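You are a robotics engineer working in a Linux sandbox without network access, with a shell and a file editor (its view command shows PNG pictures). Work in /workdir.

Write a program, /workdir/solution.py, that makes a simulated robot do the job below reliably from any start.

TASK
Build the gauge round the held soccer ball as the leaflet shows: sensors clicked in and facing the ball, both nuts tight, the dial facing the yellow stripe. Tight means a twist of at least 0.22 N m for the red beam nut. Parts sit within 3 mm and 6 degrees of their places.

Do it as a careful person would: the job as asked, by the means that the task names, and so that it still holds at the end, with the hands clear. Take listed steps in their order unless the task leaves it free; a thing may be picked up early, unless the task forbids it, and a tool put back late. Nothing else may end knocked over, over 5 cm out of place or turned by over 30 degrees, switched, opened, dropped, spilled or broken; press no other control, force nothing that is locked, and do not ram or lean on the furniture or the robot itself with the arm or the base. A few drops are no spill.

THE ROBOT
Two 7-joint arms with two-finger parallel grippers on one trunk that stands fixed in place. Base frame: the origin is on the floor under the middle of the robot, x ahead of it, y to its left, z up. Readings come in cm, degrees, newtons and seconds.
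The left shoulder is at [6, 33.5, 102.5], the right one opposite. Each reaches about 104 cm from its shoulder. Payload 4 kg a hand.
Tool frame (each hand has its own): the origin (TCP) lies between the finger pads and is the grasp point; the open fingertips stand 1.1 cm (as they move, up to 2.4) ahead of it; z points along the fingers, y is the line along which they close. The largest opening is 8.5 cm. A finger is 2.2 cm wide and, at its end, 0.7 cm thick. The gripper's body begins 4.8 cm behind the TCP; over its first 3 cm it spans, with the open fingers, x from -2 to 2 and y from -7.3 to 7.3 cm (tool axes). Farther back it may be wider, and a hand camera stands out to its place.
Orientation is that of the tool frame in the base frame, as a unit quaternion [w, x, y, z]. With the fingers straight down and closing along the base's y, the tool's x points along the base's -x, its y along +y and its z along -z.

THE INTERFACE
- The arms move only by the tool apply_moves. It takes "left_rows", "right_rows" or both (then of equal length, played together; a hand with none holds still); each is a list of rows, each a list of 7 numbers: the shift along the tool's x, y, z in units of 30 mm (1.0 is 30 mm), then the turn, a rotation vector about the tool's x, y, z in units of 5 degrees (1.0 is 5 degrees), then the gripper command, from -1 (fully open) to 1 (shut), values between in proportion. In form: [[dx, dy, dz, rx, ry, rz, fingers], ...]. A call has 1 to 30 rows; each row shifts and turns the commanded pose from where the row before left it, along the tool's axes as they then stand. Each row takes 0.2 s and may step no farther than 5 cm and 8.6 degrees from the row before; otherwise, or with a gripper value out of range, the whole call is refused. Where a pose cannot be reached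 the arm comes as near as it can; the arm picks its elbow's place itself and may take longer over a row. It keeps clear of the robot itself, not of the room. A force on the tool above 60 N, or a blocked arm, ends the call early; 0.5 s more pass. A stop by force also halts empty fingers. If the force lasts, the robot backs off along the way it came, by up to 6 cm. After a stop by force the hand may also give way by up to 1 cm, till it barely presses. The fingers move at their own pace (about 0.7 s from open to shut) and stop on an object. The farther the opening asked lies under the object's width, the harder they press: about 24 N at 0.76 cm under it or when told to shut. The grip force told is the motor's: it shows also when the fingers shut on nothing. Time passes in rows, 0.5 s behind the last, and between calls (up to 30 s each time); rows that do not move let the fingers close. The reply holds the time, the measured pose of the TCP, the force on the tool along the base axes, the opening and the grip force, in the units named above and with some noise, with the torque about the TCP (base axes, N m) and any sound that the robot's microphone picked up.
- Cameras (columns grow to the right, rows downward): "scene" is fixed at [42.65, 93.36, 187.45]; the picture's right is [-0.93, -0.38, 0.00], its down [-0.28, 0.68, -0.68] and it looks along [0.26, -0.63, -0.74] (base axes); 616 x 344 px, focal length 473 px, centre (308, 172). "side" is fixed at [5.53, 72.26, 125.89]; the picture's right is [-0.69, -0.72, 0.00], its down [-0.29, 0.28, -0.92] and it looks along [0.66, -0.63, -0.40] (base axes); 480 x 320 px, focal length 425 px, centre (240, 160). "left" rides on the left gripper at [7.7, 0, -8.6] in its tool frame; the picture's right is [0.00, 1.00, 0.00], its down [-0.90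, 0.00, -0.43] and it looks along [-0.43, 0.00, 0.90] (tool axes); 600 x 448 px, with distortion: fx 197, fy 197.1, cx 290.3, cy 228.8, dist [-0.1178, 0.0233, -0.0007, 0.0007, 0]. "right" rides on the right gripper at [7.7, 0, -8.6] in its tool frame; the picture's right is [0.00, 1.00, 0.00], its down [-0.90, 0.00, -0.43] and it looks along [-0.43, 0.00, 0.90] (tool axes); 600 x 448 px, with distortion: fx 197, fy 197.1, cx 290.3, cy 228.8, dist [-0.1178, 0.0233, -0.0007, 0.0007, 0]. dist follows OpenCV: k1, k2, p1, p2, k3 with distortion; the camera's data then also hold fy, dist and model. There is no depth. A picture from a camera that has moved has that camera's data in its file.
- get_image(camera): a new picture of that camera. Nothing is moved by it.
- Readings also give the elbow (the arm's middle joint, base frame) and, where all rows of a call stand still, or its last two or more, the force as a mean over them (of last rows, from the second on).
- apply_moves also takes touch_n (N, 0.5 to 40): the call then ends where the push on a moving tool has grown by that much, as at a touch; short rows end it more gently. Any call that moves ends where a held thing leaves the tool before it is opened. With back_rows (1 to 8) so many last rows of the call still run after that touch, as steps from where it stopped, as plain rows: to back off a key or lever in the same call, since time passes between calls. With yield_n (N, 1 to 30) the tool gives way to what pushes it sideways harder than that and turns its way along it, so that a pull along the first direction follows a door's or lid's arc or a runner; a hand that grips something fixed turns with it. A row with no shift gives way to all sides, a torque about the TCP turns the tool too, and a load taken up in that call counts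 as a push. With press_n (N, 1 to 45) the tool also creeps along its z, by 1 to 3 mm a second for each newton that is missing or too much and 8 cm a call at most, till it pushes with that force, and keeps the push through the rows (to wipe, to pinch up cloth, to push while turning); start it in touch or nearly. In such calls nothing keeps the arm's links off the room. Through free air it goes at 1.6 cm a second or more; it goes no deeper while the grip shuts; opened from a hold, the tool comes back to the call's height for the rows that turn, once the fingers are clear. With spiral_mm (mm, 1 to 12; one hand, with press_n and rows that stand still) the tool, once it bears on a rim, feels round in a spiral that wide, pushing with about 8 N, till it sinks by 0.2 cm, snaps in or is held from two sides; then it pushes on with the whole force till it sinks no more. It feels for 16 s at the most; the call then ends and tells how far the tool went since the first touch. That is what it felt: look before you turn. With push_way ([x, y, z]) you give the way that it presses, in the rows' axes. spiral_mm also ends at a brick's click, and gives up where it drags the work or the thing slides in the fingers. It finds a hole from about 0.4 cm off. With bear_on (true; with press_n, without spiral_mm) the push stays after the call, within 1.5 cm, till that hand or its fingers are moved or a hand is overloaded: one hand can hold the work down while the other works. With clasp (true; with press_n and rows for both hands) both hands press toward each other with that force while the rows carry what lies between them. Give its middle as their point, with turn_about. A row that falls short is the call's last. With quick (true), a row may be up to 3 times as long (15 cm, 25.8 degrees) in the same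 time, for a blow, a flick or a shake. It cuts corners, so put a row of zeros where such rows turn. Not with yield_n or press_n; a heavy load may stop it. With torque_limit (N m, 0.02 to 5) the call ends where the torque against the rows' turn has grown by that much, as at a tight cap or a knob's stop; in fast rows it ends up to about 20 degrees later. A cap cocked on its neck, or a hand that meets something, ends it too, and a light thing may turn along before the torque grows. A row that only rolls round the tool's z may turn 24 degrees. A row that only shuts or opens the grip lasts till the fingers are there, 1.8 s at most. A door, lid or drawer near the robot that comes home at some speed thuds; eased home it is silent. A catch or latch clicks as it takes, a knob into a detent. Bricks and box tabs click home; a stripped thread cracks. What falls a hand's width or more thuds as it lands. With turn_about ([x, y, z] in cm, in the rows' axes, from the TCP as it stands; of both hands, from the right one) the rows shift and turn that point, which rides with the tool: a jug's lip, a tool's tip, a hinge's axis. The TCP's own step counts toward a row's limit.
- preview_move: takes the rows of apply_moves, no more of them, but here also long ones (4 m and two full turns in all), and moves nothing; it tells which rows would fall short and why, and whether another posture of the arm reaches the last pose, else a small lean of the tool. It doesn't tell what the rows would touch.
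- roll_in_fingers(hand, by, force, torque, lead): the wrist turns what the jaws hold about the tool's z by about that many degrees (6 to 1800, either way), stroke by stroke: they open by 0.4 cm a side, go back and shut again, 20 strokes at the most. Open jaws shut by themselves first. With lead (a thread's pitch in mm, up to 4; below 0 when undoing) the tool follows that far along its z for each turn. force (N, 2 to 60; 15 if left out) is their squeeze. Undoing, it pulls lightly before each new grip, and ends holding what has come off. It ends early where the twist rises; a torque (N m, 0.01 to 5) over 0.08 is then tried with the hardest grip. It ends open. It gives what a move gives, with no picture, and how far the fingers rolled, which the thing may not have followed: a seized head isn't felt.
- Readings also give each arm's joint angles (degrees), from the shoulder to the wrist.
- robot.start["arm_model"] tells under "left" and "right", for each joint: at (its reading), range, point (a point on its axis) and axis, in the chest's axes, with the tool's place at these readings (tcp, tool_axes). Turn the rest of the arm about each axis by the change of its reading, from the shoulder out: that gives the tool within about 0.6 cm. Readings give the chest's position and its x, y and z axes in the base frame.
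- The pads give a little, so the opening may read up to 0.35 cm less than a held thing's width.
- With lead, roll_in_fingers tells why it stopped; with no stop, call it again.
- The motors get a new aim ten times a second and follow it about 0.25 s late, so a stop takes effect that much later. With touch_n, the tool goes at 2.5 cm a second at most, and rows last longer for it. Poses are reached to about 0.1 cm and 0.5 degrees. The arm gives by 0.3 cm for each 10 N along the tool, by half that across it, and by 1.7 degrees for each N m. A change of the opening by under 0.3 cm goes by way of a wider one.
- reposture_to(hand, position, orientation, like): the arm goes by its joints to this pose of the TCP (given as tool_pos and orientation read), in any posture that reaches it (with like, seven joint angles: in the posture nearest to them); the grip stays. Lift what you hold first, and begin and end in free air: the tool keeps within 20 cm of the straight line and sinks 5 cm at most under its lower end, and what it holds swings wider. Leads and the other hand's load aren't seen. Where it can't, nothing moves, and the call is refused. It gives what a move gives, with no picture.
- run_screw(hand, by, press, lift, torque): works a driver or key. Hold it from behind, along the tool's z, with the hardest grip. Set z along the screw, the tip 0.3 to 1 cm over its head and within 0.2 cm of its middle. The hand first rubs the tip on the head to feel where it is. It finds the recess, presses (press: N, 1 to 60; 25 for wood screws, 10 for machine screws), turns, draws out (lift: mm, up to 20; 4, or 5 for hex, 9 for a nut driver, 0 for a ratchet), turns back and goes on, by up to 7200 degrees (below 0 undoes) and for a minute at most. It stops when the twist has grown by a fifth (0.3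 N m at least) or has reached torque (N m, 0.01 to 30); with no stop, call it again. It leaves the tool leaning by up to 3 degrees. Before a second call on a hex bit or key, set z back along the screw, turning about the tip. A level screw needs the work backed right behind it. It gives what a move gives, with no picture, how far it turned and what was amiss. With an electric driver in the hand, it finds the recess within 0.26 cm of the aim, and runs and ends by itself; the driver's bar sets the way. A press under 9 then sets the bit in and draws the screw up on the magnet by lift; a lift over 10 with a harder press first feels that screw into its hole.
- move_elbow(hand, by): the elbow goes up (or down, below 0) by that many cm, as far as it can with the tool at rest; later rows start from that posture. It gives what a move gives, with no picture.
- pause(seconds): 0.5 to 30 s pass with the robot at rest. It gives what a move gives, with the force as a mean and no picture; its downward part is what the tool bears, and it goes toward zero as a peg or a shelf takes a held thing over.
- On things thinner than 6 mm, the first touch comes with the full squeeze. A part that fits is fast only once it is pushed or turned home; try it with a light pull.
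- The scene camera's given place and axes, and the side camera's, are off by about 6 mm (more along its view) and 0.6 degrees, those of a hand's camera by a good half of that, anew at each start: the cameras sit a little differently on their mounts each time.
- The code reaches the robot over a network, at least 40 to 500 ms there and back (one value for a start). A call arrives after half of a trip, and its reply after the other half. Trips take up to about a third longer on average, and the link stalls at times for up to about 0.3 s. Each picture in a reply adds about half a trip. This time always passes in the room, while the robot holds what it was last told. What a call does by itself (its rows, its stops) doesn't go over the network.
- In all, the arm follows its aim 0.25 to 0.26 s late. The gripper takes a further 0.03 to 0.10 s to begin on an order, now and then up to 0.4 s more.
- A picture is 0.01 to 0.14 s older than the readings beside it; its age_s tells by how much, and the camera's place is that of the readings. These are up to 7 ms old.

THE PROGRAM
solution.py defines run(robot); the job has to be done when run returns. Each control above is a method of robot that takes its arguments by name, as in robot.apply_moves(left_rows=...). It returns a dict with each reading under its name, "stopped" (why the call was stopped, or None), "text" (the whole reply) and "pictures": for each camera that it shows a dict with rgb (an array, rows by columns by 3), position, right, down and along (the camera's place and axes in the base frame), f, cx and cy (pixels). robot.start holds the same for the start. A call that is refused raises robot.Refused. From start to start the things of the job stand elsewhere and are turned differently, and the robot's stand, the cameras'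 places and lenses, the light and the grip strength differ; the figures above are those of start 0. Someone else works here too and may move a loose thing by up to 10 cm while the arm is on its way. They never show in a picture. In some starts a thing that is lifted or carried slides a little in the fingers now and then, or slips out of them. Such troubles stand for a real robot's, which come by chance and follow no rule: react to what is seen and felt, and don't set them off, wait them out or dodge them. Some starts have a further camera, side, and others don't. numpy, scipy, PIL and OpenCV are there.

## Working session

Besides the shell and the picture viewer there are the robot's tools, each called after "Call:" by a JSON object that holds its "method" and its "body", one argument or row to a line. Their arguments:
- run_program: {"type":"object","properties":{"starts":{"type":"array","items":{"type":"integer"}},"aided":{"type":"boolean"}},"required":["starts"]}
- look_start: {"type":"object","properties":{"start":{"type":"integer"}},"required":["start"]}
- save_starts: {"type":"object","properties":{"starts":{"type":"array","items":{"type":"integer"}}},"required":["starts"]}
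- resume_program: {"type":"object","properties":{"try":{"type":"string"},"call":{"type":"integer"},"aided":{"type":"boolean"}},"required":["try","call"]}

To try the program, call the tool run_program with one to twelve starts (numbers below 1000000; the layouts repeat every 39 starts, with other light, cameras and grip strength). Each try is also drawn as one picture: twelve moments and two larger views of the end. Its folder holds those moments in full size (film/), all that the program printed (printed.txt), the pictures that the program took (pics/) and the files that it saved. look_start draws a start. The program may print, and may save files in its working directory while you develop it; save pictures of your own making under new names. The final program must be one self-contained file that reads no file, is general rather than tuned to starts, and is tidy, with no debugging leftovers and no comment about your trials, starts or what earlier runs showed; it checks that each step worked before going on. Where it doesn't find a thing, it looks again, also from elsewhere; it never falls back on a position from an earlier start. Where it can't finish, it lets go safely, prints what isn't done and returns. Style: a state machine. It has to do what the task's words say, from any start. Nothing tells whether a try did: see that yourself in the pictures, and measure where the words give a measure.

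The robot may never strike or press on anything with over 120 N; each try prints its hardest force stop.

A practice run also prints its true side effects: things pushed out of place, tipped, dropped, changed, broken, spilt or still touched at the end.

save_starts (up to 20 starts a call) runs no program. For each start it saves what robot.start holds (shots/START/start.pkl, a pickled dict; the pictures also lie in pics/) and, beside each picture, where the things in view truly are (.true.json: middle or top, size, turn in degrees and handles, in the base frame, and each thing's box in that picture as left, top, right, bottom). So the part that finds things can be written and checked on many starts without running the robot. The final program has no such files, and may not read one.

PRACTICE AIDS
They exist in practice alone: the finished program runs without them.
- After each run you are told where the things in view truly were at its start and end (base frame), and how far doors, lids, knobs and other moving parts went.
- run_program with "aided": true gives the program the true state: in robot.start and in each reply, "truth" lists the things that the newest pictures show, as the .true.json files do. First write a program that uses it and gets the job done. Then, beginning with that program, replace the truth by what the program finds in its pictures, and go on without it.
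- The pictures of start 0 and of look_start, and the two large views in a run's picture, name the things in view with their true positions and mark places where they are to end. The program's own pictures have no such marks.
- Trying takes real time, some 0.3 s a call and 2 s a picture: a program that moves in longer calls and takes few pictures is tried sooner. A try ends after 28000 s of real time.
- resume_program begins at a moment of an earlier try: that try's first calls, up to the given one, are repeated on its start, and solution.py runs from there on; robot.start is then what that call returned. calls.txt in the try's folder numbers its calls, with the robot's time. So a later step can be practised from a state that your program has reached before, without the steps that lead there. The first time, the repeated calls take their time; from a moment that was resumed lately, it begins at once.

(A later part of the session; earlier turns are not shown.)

Call:
{"method": "run_program", "body": {
  "starts": [18,19,20,23,24,25,26,27,28,29],
  "aided": true
}}

```text
start 18: the program ran to its end; ended at 1727 s after 614 calls; force stops 0; side effects: none; picture: runs/025_start18/film.png
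truly, at the start (base frame, cm): profile post middle [76.9, 18.1, 75.5], turned -91.0 degrees; square spacer middle [82.6, -31.0, 77.0], turned -105.0 degrees; sensor carrier middle [65.4, -38.5, 75.3], turned -95.0 degrees; profile post middle [73.9, 24.6, 75.5], turned -88.0 degrees; square spacer middle [77.6, -49.6, 77.0], turned -59.0 degrees; sensor carrier middle [69.2, -55.8, 75.3], turned -111.0 degrees; gauge beam middle [74.2, 32.2, 74.8], turned -2.0 degrees; gauge bush middle [55.8, 1.0, 75.2], turned -55.0 degrees; dial gauge middle [56.4, -53.5, 80.4], turned -92.0 degrees; distance sensor middle [56.9, -41.4, 79.3], turned -92.0 degrees; red beam nut middle [55.1, 12.3, 74.9], turned -97.0 degrees; distance sensor middle [56.7, -46.9, 79.3], turned -92.0 degrees; red beam nut middle [58.3, -30.4, 74.9], turned -76.0 degrees; soccer ball middle [71.8, -9.8, 90.1], turned 150.0 degrees; gauge block middle [56.7, -47.4, 76.1], turned -92.0 degrees
truly, at the end (base frame, cm): profile post middle [71.8, 7.7, 90.5], turned -91.0 degrees; square spacer middle [71.8, 7.7, 83.2], turned 180.0 degrees; sensor carrier middle [71.8, 5.9, 87.5], turned -91.0 degrees; profile post middle [71.8, -27.3, 90.5], turned -91.0 degrees; square spacer middle [71.8, -27.3, 83.2], turned -90.0 degrees; sensor carrier middle [71.8, -25.5, 87.5], turned 89.0 degrees; gauge beam middle [71.7, -9.8, 103.8], turned -90.0 degrees; gauge bush middle [71.7, -9.7, 104.4], turned -63.0 degrees; dial gauge middle [71.7, -9.7, 107.0], turned -90.0 degrees; distance sensor middle [71.8, -22.9, 89.8], turned 90.0 degrees; red beam nut middle [71.8, 7.7, 105.5], turned 178.0 degrees; distance sensor middle [71.7, 3.3, 89.8], turned -92.0 degrees; red beam nut middle [71.8, -27.3,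 105.5], turned -168.0 degrees; gauge block middle [56.7, -47.4, 76.1], turned -92.0 degrees
left spacer: the right arm finds no way to its next place
left spacer: it has left the fingers
The gauge is built.

start 19: the program ran to its end; ended at 1577 s after 667 calls; force stops 0; side effects: none; picture: runs/025_start19/film.png
truly, at the start (base frame, cm): profile post middle [77.3, 17.9, 75.5], turned -82.0 degrees; square spacer middle [80.2, -39.5, 77.0], turned -87.0 degrees; sensor carrier middle [67.4, -39.6, 75.3], turned -92.0 degrees; profile post middle [72.1, 26.0, 75.5], turned -91.0 degrees; square spacer middle [74.7, -49.2, 77.0], turned -103.0 degrees; sensor carrier middle [67.7, -54.2, 75.3], turned -89.0 degrees; gauge beam middle [73.4, 32.8, 74.8], turned 5.0 degrees; gauge bush middle [58.7, -0.9, 75.2], turned -118.0 degrees; dial gauge middle [58.8, -53.4, 80.4], turned -93.0 degrees; distance sensor middle [59.4, -41.3, 79.3], turned -93.0 degrees; red beam nut middle [56.6, 10.0, 74.9], turned -63.0 degrees; distance sensor middle [59.1, -46.8, 79.3], turned -93.0 degrees; red beam nut middle [56.3, -32.0, 74.9], turned -76.0 degrees; soccer ball middle [71.8, -9.8, 90.1], turned 150.0 degrees; gauge block middle [59.1, -47.3, 76.1], turned -93.0 degrees
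truly, at the end (base frame, cm): profile post middle [71.8, -27.3, 90.5], turned -90.0 degrees; square spacer middle [71.8, 7.7, 83.2], turned -90.0 degrees; sensor carrier middle [71.8, -25.5, 87.5], turned 90.0 degrees; profile post middle [71.8, 7.7, 90.5], turned -90.0 degrees; square spacer middle [71.8, -27.3, 83.2], turned -90.0 degrees; sensor carrier middle [71.8, 5.9, 87.5], turned -90.0 degrees; gauge beam middle [71.8, -9.8, 103.8], turned -90.0 degrees; gauge bush middle [71.8, -9.8, 104.4], turned -121.0 degrees; dial gauge middle [71.8, -9.8, 107.0], turned -90.0 degrees; distance sensor middle [71.8, -22.9, 89.8], turned 91.0 degrees; red beam nut middle [71.8, 7.6, 105.5], turned -128.0 degrees; distance sensor middle [71.7, 3.3, 89.8], turned -92.0 degrees; red beam nut middle [71.8, -27.3, 105.5], turned -173.0 degrees; gauge block middle [59.1, -47.3, 76.1], turned -93.0 degrees
right spacer: stopped in row 18 (right hand): the held thing left the tool; the commanded pose is now the measured one
right carrier: it is not between the fingers
right carrier: the right arm finds no way to its next place
The gauge is built.

start 20: the program ran to its end; ended at 1639 s after 638 calls; force stops 0; side effects: none; picture: runs/025_start20/film.png
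truly, at the start (base frame, cm): profile post middle [72.0, 17.6, 75.5], turned -83.0 degrees; square spacer middle [83.9, -39.7, 77.0], turned -101.0 degrees; sensor carrier middle [65.1, -37.9, 75.3], turned -86.0 degrees; profile post middle [77.5, 25.0, 75.5], turned -87.0 degrees; square spacer middle [79.4, -48.5, 77.0], turned -103.0 degrees; sensor carrier middle [66.4, -51.3, 75.3], turned -74.0 degrees; gauge beam middle [72.7, 32.8, 74.8], turned -2.0 degrees; gauge bush middle [60.7, -0.2, 75.2], turned -75.0 degrees; dial gauge middle [56.1, -51.8, 80.4], turned -91.0 degrees; distance sensor middle [56.3, -39.7, 79.3], turned -91.0 degrees; red beam nut middle [56.8, 10.4, 74.9], turned -89.0 degrees; distance sensor middle [56.2, -45.2, 79.3], turned -91.0 degrees; red beam nut middle [59.5, -30.0, 74.9], turned -78.0 degrees; soccer ball middle [71.8, -9.8, 90.1], turned 150.0 degrees; gauge block middle [56.2, -45.7, 76.1], turned -91.0 degrees
truly, at the end (base frame, cm): profile post middle [71.8, -27.3, 90.5], turned -91.0 degrees; square spacer middle [71.8, -27.4, 83.2], turned -90.0 degrees; sensor carrier middle [71.8, 5.9, 87.5], turned -91.0 degrees; profile post middle [71.8, 7.7, 90.5], turned -91.0 degrees; square spacer middle [71.8, 7.7, 83.2], turned -90.0 degrees; sensor carrier middle [71.8, -25.5, 87.5], turned 89.0 degrees; gauge beam middle [71.8, -9.8, 103.8], turned -90.0 degrees; gauge bush middle [71.7, -9.8, 104.4], turned -81.0 degrees; dial gauge middle [71.7, -9.8, 107.0], turned -90.0 degrees; distance sensor middle [71.8, -22.9, 89.8], turned 90.0 degrees; red beam nut middle [71.8, 7.7, 105.5], turned -120.0 degrees; distance sensor middle [71.8, 3.3, 89.8], turned -92.0 degrees; red beam nut middle [71.8, -27.3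, 105.5], turned -102.0 degrees; gauge block middle [56.2, -45.8, 76.1], turned -91.0 degrees
left carrier: it is not between the fingers
left carrier: stopped in row 7 (left hand): the held thing left the tool; the commanded pose is now the measured one
The gauge is built.

start 23: the program ran to its end; ended at 1383 s after 560 calls; force stops 0; side effects: none; picture: runs/025_start23/film.png
truly, at the start (base frame, cm): profile post middle [68.0, 16.9, 75.5], turned -82.0 degrees; square spacer middle [81.0, -39.4, 77.0], turned -109.0 degrees; sensor carrier middle [67.6, -37.4, 75.3], turned -89.0 degrees; profile post middle [75.7, 29.3, 75.5], turned -90.0 degrees; square spacer middle [76.9, -48.4, 77.0], turned -111.0 degrees; sensor carrier middle [69.9, -54.3, 75.3], turned -83.0 degrees; gauge beam middle [74.5, 35.6, 74.8], turned -5.0 degrees; gauge bush middle [58.4, -1.0, 75.2], turned -95.0 degrees; dial gauge middle [57.3, -49.4, 80.4], turned -96.0 degrees; distance sensor middle [58.5, -37.3, 79.3], turned -96.0 degrees; red beam nut middle [58.3, 9.2, 74.9], turned -90.0 degrees; distance sensor middle [57.9, -42.8, 79.3], turned -96.0 degrees; red beam nut middle [59.7, -29.1, 74.9], turned -92.0 degrees; soccer ball middle [71.8, -9.8, 90.1], turned 150.0 degrees; gauge block middle [57.9, -43.3, 76.1], turned -96.0 degrees
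truly, at the end (base frame, cm): profile post middle [71.8, -27.3, 90.5], turned -90.0 degrees; square spacer middle [71.8, 7.7, 83.2], turned -90.0 degrees; sensor carrier middle [71.8, 5.9, 87.5], turned -91.0 degrees; profile post middle [71.8, 7.7, 90.5], turned -91.0 degrees; square spacer middle [71.8, -27.3, 83.2], turned -90.0 degrees; sensor carrier middle [71.8, -25.5, 87.5], turned 90.0 degrees; gauge beam middle [71.8, -9.8, 103.8], turned -90.0 degrees; gauge bush middle [71.8, -9.7, 104.4], turned -92.0 degrees; dial gauge middle [71.8, -9.7, 107.0], turned -90.0 degrees; distance sensor middle [71.8, -22.9, 89.8], turned 90.0 degrees; red beam nut middle [71.8, 7.6, 105.5], turned -13.0 degrees; distance sensor middle [71.8, 3.3, 89.8], turned -92.0 degrees; red beam nut middle [71.8, -27.3, 105.5], turned -130.0 degrees; gauge block middle [57.9, -43.3, 76.1], turned -96.0 degrees
left carrier: stopped in row 9 (right hand): the held thing left the tool; the commanded pose is now the measured one
The gauge is built.

start 24: the program ran to its end; ended at 2058 s after 757 calls; force stops 0; side effects: none; picture: runs/025_start24/film.png
truly, at the start (base frame, cm): profile post middle [70.3, 17.9, 75.5], turned -83.0 degrees; square spacer middle [85.5, -36.4, 77.0], turned -77.0 degrees; sensor carrier middle [68.3, -38.5, 75.3], turned -93.0 degrees; profile post middle [74.8, 25.6, 75.5], turned -88.0 degrees; square spacer middle [83.1, -44.0, 77.0], turned -118.0 degrees; sensor carrier middle [72.4, -54.6, 75.3], turned -102.0 degrees; gauge beam middle [75.6, 32.0, 74.8], turned -4.0 degrees; gauge bush middle [58.3, 1.8, 75.2], turned -117.0 degrees; dial gauge middle [57.7, -51.9, 80.4], turned -96.0 degrees; distance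 sensor middle [59.0, -39.9, 79.3], turned -96.0 degrees; red beam nut middle [61.4, 9.8, 74.9], turned -104.0 degrees; distance sensor middle [58.4, -45.3, 79.3], turned -96.0 degrees; red beam nut middle [59.1, -32.2, 74.9], turned -95.0 degrees; soccer ball middle [71.8, -9.8, 90.1], turned 150.0 degrees
truly, at the end (base frame, cm): profile post middle [71.8, -27.3, 90.5], turned -90.0 degrees; square spacer middle [71.8, 7.7, 83.2], turned -90.0 degrees; sensor carrier middle [71.8, -25.5, 87.5], turned 90.0 degrees; profile post middle [71.8, 7.7, 90.5], turned -90.0 degrees; sensor carrier middle [71.8, 5.9, 87.5], turned -90.0 degrees; gauge beam middle [71.8, -9.8, 103.8], turned -90.0 degrees; gauge bush middle [58.3, 1.8, 75.2], turned -117.0 degrees; dial gauge middle [57.7, -51.9, 80.4], turned -96.0 degrees; distance sensor middle [71.8, -22.9, 89.8], turned 90.0 degrees; red beam nut middle [61.4, 9.8, 74.9], turned -104.0 degrees; distance sensor middle [71.8, 3.3, 89.8], turned -91.0 degrees; red beam nut middle [71.8, -27.3, 105.5], turned 105.0 degrees; soccer ball middle [71.8, -9.8, 90.1], turned 150.0 degrees; gauge block middle [58.4, -45.8, 76.1], turned -96.0 degrees
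left post: stopped in row 18 (left hand): the held thing left the tool; the commanded pose is now the measured one
right spacer: something has been moved
left sensor: stopped in row 10 (right hand): the held thing left the tool; the commanded pose is now the measured one
left sensor: it lies otherwise than planned for
beam: stopped in row 19 (left hand): the held thing left the tool; the commanded pose is now the measured one
right nut: stopped in row 30 (right hand): the held thing left the tool; the commanded pose is now the measured one
right nut: it does not get tight
right nut: it does not get tight

start 25: the program ran to its end; ended at 1499 s after 604 calls; force stops 0; side effects: none; picture: runs/025_start25/film.png
truly, at the start (base frame, cm): profile post middle [70.0, 16.1, 75.5], turned -91.0 degrees; square spacer middle [78.9, -36.7, 77.0], turned -65.0 degrees; sensor carrier middle [65.4, -39.0, 75.3], turned -104.0 degrees; profile post middle [71.7, 24.1, 75.5], turned -93.0 degrees; square spacer middle [82.4, -48.0, 77.0], turned -95.0 degrees; sensor carrier middle [67.5, -53.6, 75.3], turned -91.0 degrees; gauge beam middle [74.3, 33.6, 74.8], turned -6.0 degrees; gauge bush middle [61.8, 3.2, 75.2], turned -81.0 degrees; dial gauge middle [56.4, -53.6, 80.4], turned -91.0 degrees; distance sensor middle [56.7, -41.5, 79.3], turned -91.0 degrees; red beam nut middle [58.7, 10.7, 74.9], turned -83.0 degrees; distance sensor middle [56.6, -47.0, 79.3], turned -91.0 degrees; red beam nut middle [57.8, -33.0, 74.9], turned -96.0 degrees; soccer ball middle [71.8, -9.8, 90.1], turned 150.0 degrees; gauge block middle [56.5, -47.5, 76.1], turned -91.0 degrees
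truly, at the end (base frame, cm): profile post middle [71.8, -27.3, 90.5], turned -90.0 degrees; square spacer middle [71.8, 7.7, 83.2], turned -180.0 degrees; sensor carrier middle [71.8, 5.8, 87.5], turned -90.0 degrees; profile post middle [71.8, 7.6, 90.5], turned -90.0 degrees; square spacer middle [71.8, -27.3, 83.2], turned -90.0 degrees; sensor carrier middle [71.8, -25.5, 87.5], turned 90.0 degrees; gauge beam middle [71.8, -9.8, 103.8], turned -90.0 degrees; gauge bush middle [71.7, -9.8, 104.4], turned -78.0 degrees; dial gauge middle [71.7, -9.8, 107.0], turned -90.0 degrees; distance sensor middle [71.8, -22.9, 89.8], turned 91.0 degrees; red beam nut middle [71.8, 7.6, 105.5], turned -140.0 degrees; distance sensor middle [71.8, 3.3, 89.8], turned -90.0 degrees; red beam nut middle [71.8, -27.3, 105.5], turned -121.0 degrees; gauge block middle [56.5, -47.5, 76.1], turned -91.0 degrees
right spacer: stopped in row 12 (right hand): the held thing left the tool; the commanded pose is now the measured one
left spacer: the right arm finds no way to its next place
right nut: it is not between the fingers
The gauge is built.

start 26: the program ran to its end; ended at 1514 s after 617 calls; force stops 0; side effects: none; picture: runs/025_start26/film.png
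truly, at the start (base frame, cm): profile post middle [68.9, 17.0, 75.5], turned -90.0 degrees; square spacer middle [85.2, -36.2, 77.0], turned -57.0 degrees; sensor carrier middle [67.6, -40.7, 75.3], turned -84.0 degrees; profile post middle [74.8, 29.1, 75.5], turned -88.0 degrees; square spacer middle [75.4, -42.3, 77.0], turned -87.0 degrees; sensor carrier middle [71.5, -55.6, 75.3], turned -94.0 degrees; gauge beam middle [73.2, 36.3, 74.8], turned 2.0 degrees; gauge bush middle [55.5, -9.2, 75.2], turned -80.0 degrees; dial gauge middle [58.2, -52.0, 80.4], turned -93.0 degrees; distance sensor middle [58.9, -40.0, 79.3], turned -93.0 degrees; red beam nut middle [55.1, 10.1, 74.9], turned -115.0 degrees; distance sensor middle [58.6, -45.4, 79.3], turned -93.0 degrees; red beam nut middle [58.7, -30.5, 74.9], turned -92.0 degrees; soccer ball middle [71.8, -9.8, 90.1], turned 150.0 degrees; gauge block middle [58.6, -45.9, 76.1], turned -93.0 degrees
truly, at the end (base frame, cm): profile post middle [71.8, -27.3, 90.5], turned -91.0 degrees; square spacer middle [71.8, 7.7, 83.2], turned -90.0 degrees; sensor carrier middle [71.8, 5.9, 87.5], turned -90.0 degrees; profile post middle [71.8, 7.7, 90.5], turned -90.0 degrees; square spacer middle [71.8, -27.3, 83.2], turned -90.0 degrees; sensor carrier middle [71.8, -25.5, 87.5], turned 89.0 degrees; gauge beam middle [71.8, -9.8, 103.8], turned -90.0 degrees; gauge bush middle [71.9, -9.8, 104.4], turned -46.0 degrees; dial gauge middle [71.9, -9.8, 107.0], turned -90.0 degrees; distance sensor middle [71.8, -22.9, 89.8], turned 91.0 degrees; red beam nut middle [71.8, 7.7, 105.5], turned 162.0 degrees; distance sensor middle [71.8, 3.3, 89.8], turned -91.0 degrees; red beam nut middle [71.8, -27.3, 105.5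], turned -123.0 degrees; gauge block middle [58.6, -46.0, 76.1], turned -93.0 degrees
right carrier: something has been moved
The gauge is built.

start 27: the program ran to its end; ended at 1467 s after 500 calls; force stops 0; side effects: none; picture: runs/025_start27/film.png
truly, at the start (base frame, cm): profile post middle [72.6, 16.3, 75.5], turned -82.0 degrees; square spacer middle [85.5, -33.9, 77.0], turned -87.0 degrees; sensor carrier middle [66.7, -39.3, 75.3], turned -74.0 degrees; profile post middle [72.1, 27.2, 75.5], turned -90.0 degrees; square spacer middle [79.3, -41.9, 77.0], turned -121.0 degrees; sensor carrier middle [69.7, -55.2, 75.3], turned -58.0 degrees; gauge beam middle [75.0, 33.4, 74.8], turned 4.0 degrees; gauge bush middle [57.6, 2.7, 75.2], turned -92.0 degrees; dial gauge middle [56.1, -50.4, 80.4], turned -100.0 degrees; distance sensor middle [58.3, -38.5, 79.3], turned -100.0 degrees; red beam nut middle [58.3, 9.2, 74.9], turned -90.0 degrees; distance sensor middle [57.3, -43.9, 79.3], turned -100.0 degrees; red beam nut middle [59.6, -29.2, 74.9], turned -78.0 degrees; soccer ball middle [71.8, -9.8, 90.1], turned 150.0 degrees
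truly, at the end (base frame, cm): profile post middle [71.8, -27.3, 90.5], turned -91.0 degrees; square spacer middle [71.8, 7.7, 83.2], turned -90.0 degrees; sensor carrier middle [71.8, 5.9, 87.5], turned -90.0 degrees; profile post middle [71.8, 7.7, 90.5], turned -90.0 degrees; sensor carrier middle [71.8, -25.5, 87.5], turned 89.0 degrees; gauge beam middle [71.8, -9.8, 103.8], turned -90.0 degrees; gauge bush middle [57.6, 2.7, 75.2], turned -92.0 degrees; dial gauge middle [56.0, -50.3, 80.4], turned -100.0 degrees; distance sensor middle [71.8, -22.9, 89.8], turned 91.0 degrees; red beam nut middle [71.8, -27.3, 105.5], turned -26.0 degrees; distance sensor middle [71.8, 3.3, 89.8], turned -91.0 degrees; red beam nut middle [89.8, -37.8, 74.9], turned -115.0 degrees; gauge block middle [57.2, -44.4, 76.1], turned -100.0 degrees; soccer ball middle [71.8, -9.8, 90.1], turned 150.0 degrees
left post: stopped in row 21 (left hand): the held thing left the tool; the commanded pose is now the measured one
left carrier: the right arm finds no way to its next place
left carrier: stopped in row 10 (right hand): the held thing left the tool; the commanded pose is now the measured one
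beam: stopped in row 10 (left hand): the held thing left the tool; the commanded pose is now the measured one
beam: stopped in row 9 (left hand): the held thing left the tool; the commanded pose is now the measured one
right nut: stopped in row 22 (right hand): the held thing left the tool; the commanded pose is now the measured one
right nut: the right arm finds no way to its next place
right nut: the right arm finds no way to its next place
left nut: the right arm finds no way to its next place
left nut: it lies otherwise than planned for
left nut: the right arm finds no way to its next place
left nut: it lies otherwise than planned for
left nut: the right arm finds no way to its next place

start 28: the program ran to its end; ended at 1645 s after 645 calls; force stops 0; side effects: none; picture: runs/025_start28/film.png
truly, at the start (base frame, cm): profile post middle [76.5, 16.6, 75.5], turned -90.0 degrees; square spacer middle [83.8, -36.1, 77.0], turned -102.0 degrees; sensor carrier middle [66.8, -38.8, 75.3], turned -75.0 degrees; profile post middle [74.2, 22.8, 75.5], turned -93.0 degrees; square spacer middle [83.0, -48.8, 77.0], turned -64.0 degrees; sensor carrier middle [72.6, -54.1, 75.3], turned -102.0 degrees; gauge beam middle [75.9, 32.6, 74.8], turned -7.0 degrees; gauge bush middle [57.3, -1.6, 75.2], turned -115.0 degrees; dial gauge middle [57.7, -51.5, 80.4], turned -94.0 degrees; distance sensor middle [58.4, -39.5, 79.3], turned -94.0 degrees; red beam nut middle [58.7, 10.5, 74.9], turned -98.0 degrees; distance sensor middle [58.1, -45.0, 79.3], turned -94.0 degrees; red beam nut middle [56.9, -29.9, 74.9], turned -82.0 degrees; soccer ball middle [71.8, -9.8, 90.1], turned 150.0 degrees
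truly, at the end (base frame, cm): profile post middle [71.8, 7.7, 90.5], turned -90.0 degrees; square spacer middle [71.8, 7.7, 83.2], turned -90.0 degrees; sensor carrier middle [71.8, -25.5, 87.5], turned 90.0 degrees; profile post middle [71.8, -27.3, 90.5], turned -90.0 degrees; square spacer middle [71.8, -27.3, 83.2], turned -90.0 degrees; sensor carrier middle [71.8, 5.9, 87.5], turned -90.0 degrees; gauge beam middle [71.8, -9.7, 103.8], turned -90.0 degrees; gauge bush middle [71.9, -9.8, 104.4], turned -142.0 degrees; dial gauge middle [71.9, -9.8, 107.0], turned -90.0 degrees; distance sensor middle [71.8, -22.9, 89.8], turned 92.0 degrees; red beam nut middle [71.8, 7.7, 105.5], turned -115.0 degrees; distance sensor middle [71.8, 3.3, 89.8], turned -91.0 degrees; red beam nut middle [71.8, -27.3, 105.5], turned -104.0 degrees; gauge block middle [58.0, -45.6, 76.1], turned -94.0 degrees
right carrier: something has been moved
left carrier: something has been moved
The gauge is built.

start 29: the program ran to its end; ended at 1877 s after 643 calls; force stops 0; side effects: none; picture: runs/025_start29/film.png
truly, at the start (base frame, cm): profile post middle [77.7, 18.1, 75.5], turned -87.0 degrees; square spacer middle [84.9, -36.8, 77.0], turned -127.0 degrees; sensor carrier middle [65.9, -38.9, 75.3], turned -95.0 degrees; profile post middle [70.5, 23.7, 75.5], turned -91.0 degrees; square spacer middle [77.7, -46.9, 77.0], turned -88.0 degrees; sensor carrier middle [65.8, -55.4, 75.3], turned -89.0 degrees; gauge beam middle [76.4, 31.2, 74.8], turned 5.0 degrees; gauge bush middle [59.5, -10.9, 75.2], turned -106.0 degrees; dial gauge middle [58.3, -55.5, 80.4], turned -90.0 degrees; distance sensor middle [58.2, -43.4, 79.3],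 turned -90.0 degrees; red beam nut middle [58.5, 10.0, 74.9], turned -102.0 degrees; distance sensor middle [58.3, -48.9, 79.3], turned -90.0 degrees; red beam nut middle [54.7, -31.2, 74.9], turned -78.0 degrees; soccer ball middle [71.8, -9.8, 90.1], turned 150.0 degrees; gauge block middle [58.3, -49.4, 76.1], turned -90.0 degrees
truly, at the end (base frame, cm): profile post middle [71.8, 7.7, 90.5], turned -90.0 degrees; square spacer middle [71.8, 7.7, 83.2], turned 180.0 degrees; sensor carrier middle [71.8, 5.9, 87.5], turned -90.0 degrees; profile post middle [71.8, -27.3, 90.5], turned -90.0 degrees; square spacer middle [71.8, -27.3, 83.2], turned -90.0 degrees; sensor carrier middle [71.7, -25.5, 87.5], turned 90.0 degrees; gauge beam middle [71.8, -9.8, 103.8], turned -90.0 degrees; gauge bush middle [59.5, -10.9, 75.2], turned -106.0 degrees; dial gauge middle [58.2, -55.5, 80.4], turned -90.0 degrees; distance sensor middle [71.7, -23.0, 89.8], turned 91.0 degrees; red beam nut middle [58.5, 10.0, 74.9], turned -102.0 degrees; distance sensor middle [71.8, 3.3, 89.8], turned -90.0 degrees; red beam nut middle [71.7, -27.4, 105.5], turned -31.0 degrees; soccer ball middle [71.8, -9.8, 90.1], turned 152.0 degrees; gauge block middle [58.3, -49.4, 76.1], turned -90.0 degrees
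right spacer: stopped in row 11 (right hand): the arm was blocked (upper arm on something outside); the commanded pose is now the measured one
right carrier: stopped in row 30 (right hand): the held thing left the tool; the commanded pose is now the measured one
left carrier: the fingers met something on their way to it
right nut: stopped in row 26 (right hand): the held thing left the tool; the commanded pose is now the measured one
right nut: it does not get tight
right nut: it does not get tight
```

```bash
cd /workdir; ls; wc -l src/*.py; cat lg.py; cat devhead.py
```

```text
__pycache__
_all.py
ball.py
build.py
cal.py
dbg.py
dev.py
devhead.py
devlog.py
e1.py
e2.py
ed.py
ex1.py
exlib.py
f0.txt
f1.txt
f2.txt
fake.py
fk.sh
fr.sh
ik.pkl
lg.py
mount005.pkl
mount005b.pkl
noway.pkl
o.png
o1.png
pics
rt.sh
runs
shots
slips.py
sm.py
solution.py
src
src_bak21
start0
sum26.sh
t1.py
t10.py
t11.py
t12.py
t13.py
t14.py
t15.py
t16.py
t17.py
t18.py
t19.py
t2.py
t20.py
t21.py
t22.py
t23.py
t24.py
t25.py
t26.py
t27.py
t28.py
t29.py
t3.py
t30.py
t31.py
t4.py
t5.py
t6.py
t7.py
t8.py
t9.py
t_dial.py
t_face.py
t_hold.py
t_hold2.py
t_mc.py
t_mv.py
t_rep.py
tools.py
v
x2.py
x3.py
   233 src/a_geometry.py
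   160 src/b_parts.py
   246 src/c_vision.py
   332 src/d_motion.py
   357 src/e_grips.py
   347 src/f_finding.py
   115 src/f_model.py
   249 src/g_arm.py
   641 src/h_job.py
  2680 total
import sys,re
# lg.py run [from call] [to call] [all]
f=sys.argv[1]; a=int(sys.argv[2]) if len(sys.argv)>2 else 0; b=int(sys.argv[3]) if len(sys.argv)>3 else 1e9; n=0
for l in open(f'/workdir/runs/{f}/log.txt'):
    m=re.match(r'\s+#(\d+)',l)
    if m: n=int(m[1])
    if n<a or n>b: continue
    if len(sys.argv)<5 and ((' repos ' in l and 'stopped' not in l) or ' picture ' in l or 'preview' in l or 'strain' in l or l.startswith('==')): continue
    l=l.rstrip().replace("the force on the tool changed by as much as was asked; cp now lies on the row's line, as far along as the tool got",'TOUCH').replace('stopped in ','').replace(' (left hand)','').replace(' (right hand)','').replace('; cp is now the measured one','').replace("'",'').replace(', ',' ')
    if 'J' not in sys.argv: l=re.sub(r' J\[.*?\]','',l)
    print(re.sub(r' +',' ',l)[:230])
import sys,os,glob,json,pickle,re,resource
sys.path.insert(0,'/workdir')
from devlog import *
def true_parts(things):
    out=[]
    for t in things:
        c=t['centre']; n=t['name']; y=t['yaw']; z0,z1=t['foot_top_z']; T=shift(c[0],c[1],z0)@turn(z=y)
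        if n=='profile post': out.append((POST,shift(*c)@turn(z=y)@turn(x=-t['tilt'])@shift(z=-15.3)))
        if n=='square spacer': out.append((SPACER,T))
        if n=='sensor carrier': out.append((CARRIER,T@shift(-1.8)))
        if n=='gauge beam': out.append((BEAM,T))
        if n=='gauge bush': out.append((BUSH,T@shift(z=1.4)))
        if n=='red beam nut': out.append((NUT,T))
        if n=='distance sensor': out.append((SENSOR,T@shift(z=1.0)))
        if n=='dial gauge': out.append((DIAL,T@turn(z=90)@shift(z=3.6)))
    return out


class Pk(pickle.Pickler):
    def persistent_id(s,o):
        if o is DEV.robot: return 'robot'
        if isinstance(o,View):
            if not hasattr(o,'file'):
                DEV.k+=1; o.file=os.path.abspath('view%d.pkl'%DEV.k)
                pickle.dump((o.smooth.astype(np.float16),o.tool,o.opening),open(o.file,'wb'))
            return (o.file,o.lens)
        if isinstance(o,Kind): return 'g:'+o.name.upper()
        if isinstance(o,type) and globals().get(o.__name__) is o and o.__module__==Job.__module__: return 'g:'+o.__name__
class Upk(pickle.Unpickler):
    seen={}
    def persistent_load(s,i):
        if isinstance(i,tuple):
            if (id(s),i[0]) not in s.seen:
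                v=View.__new__(View); sm,v.tool,v.opening=pickle.load(open(i[0],'rb')); v.smooth=sm.astype(np.float32)
                v.file,v.lens=i; v.maps={}; v.gripper=Solids(gripper_boxes(v.opening)); s.__dict__.setdefault('mine',{})
                return s.mine.setdefault(i[0],v)
        return DEV.robot if i=='robot' else globals()[i[2:]]
class Dev:
    stop_after=None; script=None; at=None; then=None; robot=None; resumed=None
    def begin(s,job,state):
        job.steps=[t for t in job.steps if t.kind not in s.skip]
        if s.resumed: state=getattr(job,s.then or s.resumed)
        if s.script: s.script(job); s.enter(job,job.finish); return getattr(job,s.then) if s.then else None
        return state
    def make(s,robot):
        st=robot.start; s.robot=robot
        s.start=int(re.findall(r'start(\d+)',os.getcwd())[-1])
        if st['time']==0: return Job(robot)
        fs=sorted(glob.glob('/workdir/runs/%s/st_%d-*%s.pkl'%(*s.load,s.at or '')),key=lambda f:int(f.split('-')[-2])); f=fs[0]
        job=Upk(open(f,'rb')).load(); s.resumed=f.split('-')[-1][:-4]; LOG.n=s.load[1]; LOG.t=st['time']
        job.arms['left'].readings.update(st); LOG('RESUMED',f,st['time'])
        for a in job.arms.values():
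            if apart(a.aimed,a.tool)[0]>.4: a.aimed=a.tool
        return job
    k=0; bad=0; cap=1750
    def enter(s,job,state):
        LOG.tag='%s/%s'%(job.step.name if job.step else '',state.__name__); LOG('==',LOG.tag,'n',LOG.n,'cpu %.0f'%time.process_time(),'mem',resource.getrusage(0).ru_maxrss//1000)
        s.k+=1
        if True:
            r=job.arms['left'].readings; r.pop('pictures',None)
            Pk(open('st_%d-%.1f-%d-%s.pkl'%(LOG.n,LOG.t,s.k,state.__name__),'wb')).dump(job)
        s.bad+=state.__name__=='recover'
        if LOG.t>s.cap or s.bad>12: raise Done()
        if state.__name__=='next_step':
            if s.stop_after is not None and sum(t.done for t in job.steps)>=s.stop_after: raise Done()
    def fill(s,job):
        import tools
        T=true_parts(tools.truth(s.start%39))
        for K,p in T:
            next(q for q in job.bench.parts if q.kind is K and q.pose is None).pose=p
        for q in job.bench.parts: q.note_hole()
        job.bench.place_block()
    def found(s,part,m):
        if m is None: return LOG('  found',part.kind.name,None)
        c=carry(m.pose,CENTRE[part.kind.name]); tr=''
        T=[t for t in s.truth or [] if t['name']==NAMES[part.kind.name]]
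        if T: t=min(T,key=lambda t:np.linalg.norm(t['centre']-c)); tr='true %s tilt %s'%(t['centre'],t.get('tilt'))
        LOG('  found',part.kind.name,c.round(1),'lean %.0f yaw %.0f sup %.2f n %d sc %.2f'%(lean(m.pose),np.degrees(np.arctan2(m.pose[1,0],m.pose[0,0])),m.support,m.count,m.score),tr)
    def review(s,bench,view,near):
        o=[]
        for p in near:
            m=bench.search([view],p).fit(p.pose,p.freedom(p.pose))
            if m.samples>=40 and m.merit<.45: o.append('%s %d %.2f %.2f'%(p.kind.name,m.samples,m.support,m.score))
        if o: LOG('  review',' | '.join(o))
    def match(s,name,m,pose,kind,frame=None):
        F=np.eye(4) if frame is None else frame.copy()
        if frame is None: F[:3,3]=carry(pose,kind.middle)
        tr=''
        if s.truth:
            c=carry(m.pose,CENTRE[kind.name]); T=[t for t in s.truth if t['name']==NAMES[kind.name]]
            if T:
                t=min(T,key=lambda t:np.linalg.norm(t['centre']-c)); tr='ERR %s tilt %s/%.0f'%((c-t['centre']).round(2),t.get('tilt'),lean(m.pose))
                if frame is not None: tr+=' prior %s'%(carry(pose,CENTRE[kind.name])-t['centre']).round(2)
        LOG('  match',name,six(inverse(F)@m.pose@inverse(pose)@F),'sup %.2f n %d sc %.2f'%(m.support,m.count,m.score),tr)
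        pickle.dump(dict(pose=m.pose,prior=pose),open('m%04d.pkl'%LOG.n,'wb'))
    def nut(s,job):
        job.arm.look()
        if s.truth: LOG('  nuts',[(t['centre'],t['yaw'],t['tilt']) for t in s.truth if 'nut' in t['name'] and t['centre'][2]>90])
    skip=()
    def predict(s,arm,rows): s.q=arm.chain.trace(arm.posture[None],rows)[0][-1,0]
    def compare(s,arm):
        if np.abs(s.q-arm.posture).max()>6: LOG('  posture off',s.q.round(),arm.posture.round())
    @property
    def truth(s):
        t=LOG.truth
        return t['things'] if isinstance(t,dict) and 'things' in t else t
NAMES=dict(post='profile post',spacer='square spacer',carrier='sensor carrier',beam='gauge beam',bush='gauge bush',nut='red beam nut',sensor='distance sensor',dial='dial gauge')
CENTRE={k:np.array(v,float) for k,v in dict(post=(0,0,15.3),spacer=(0,0,3),carrier=(1.8,0,1.3),beam=(0,0,.8),bush=(0,0,-.2),nut=(0,0,.9),sensor=(0,0,1.1),dial=(0,0,2.3)).items()}
class Done(Exception): pass
DEV=Dev()
```

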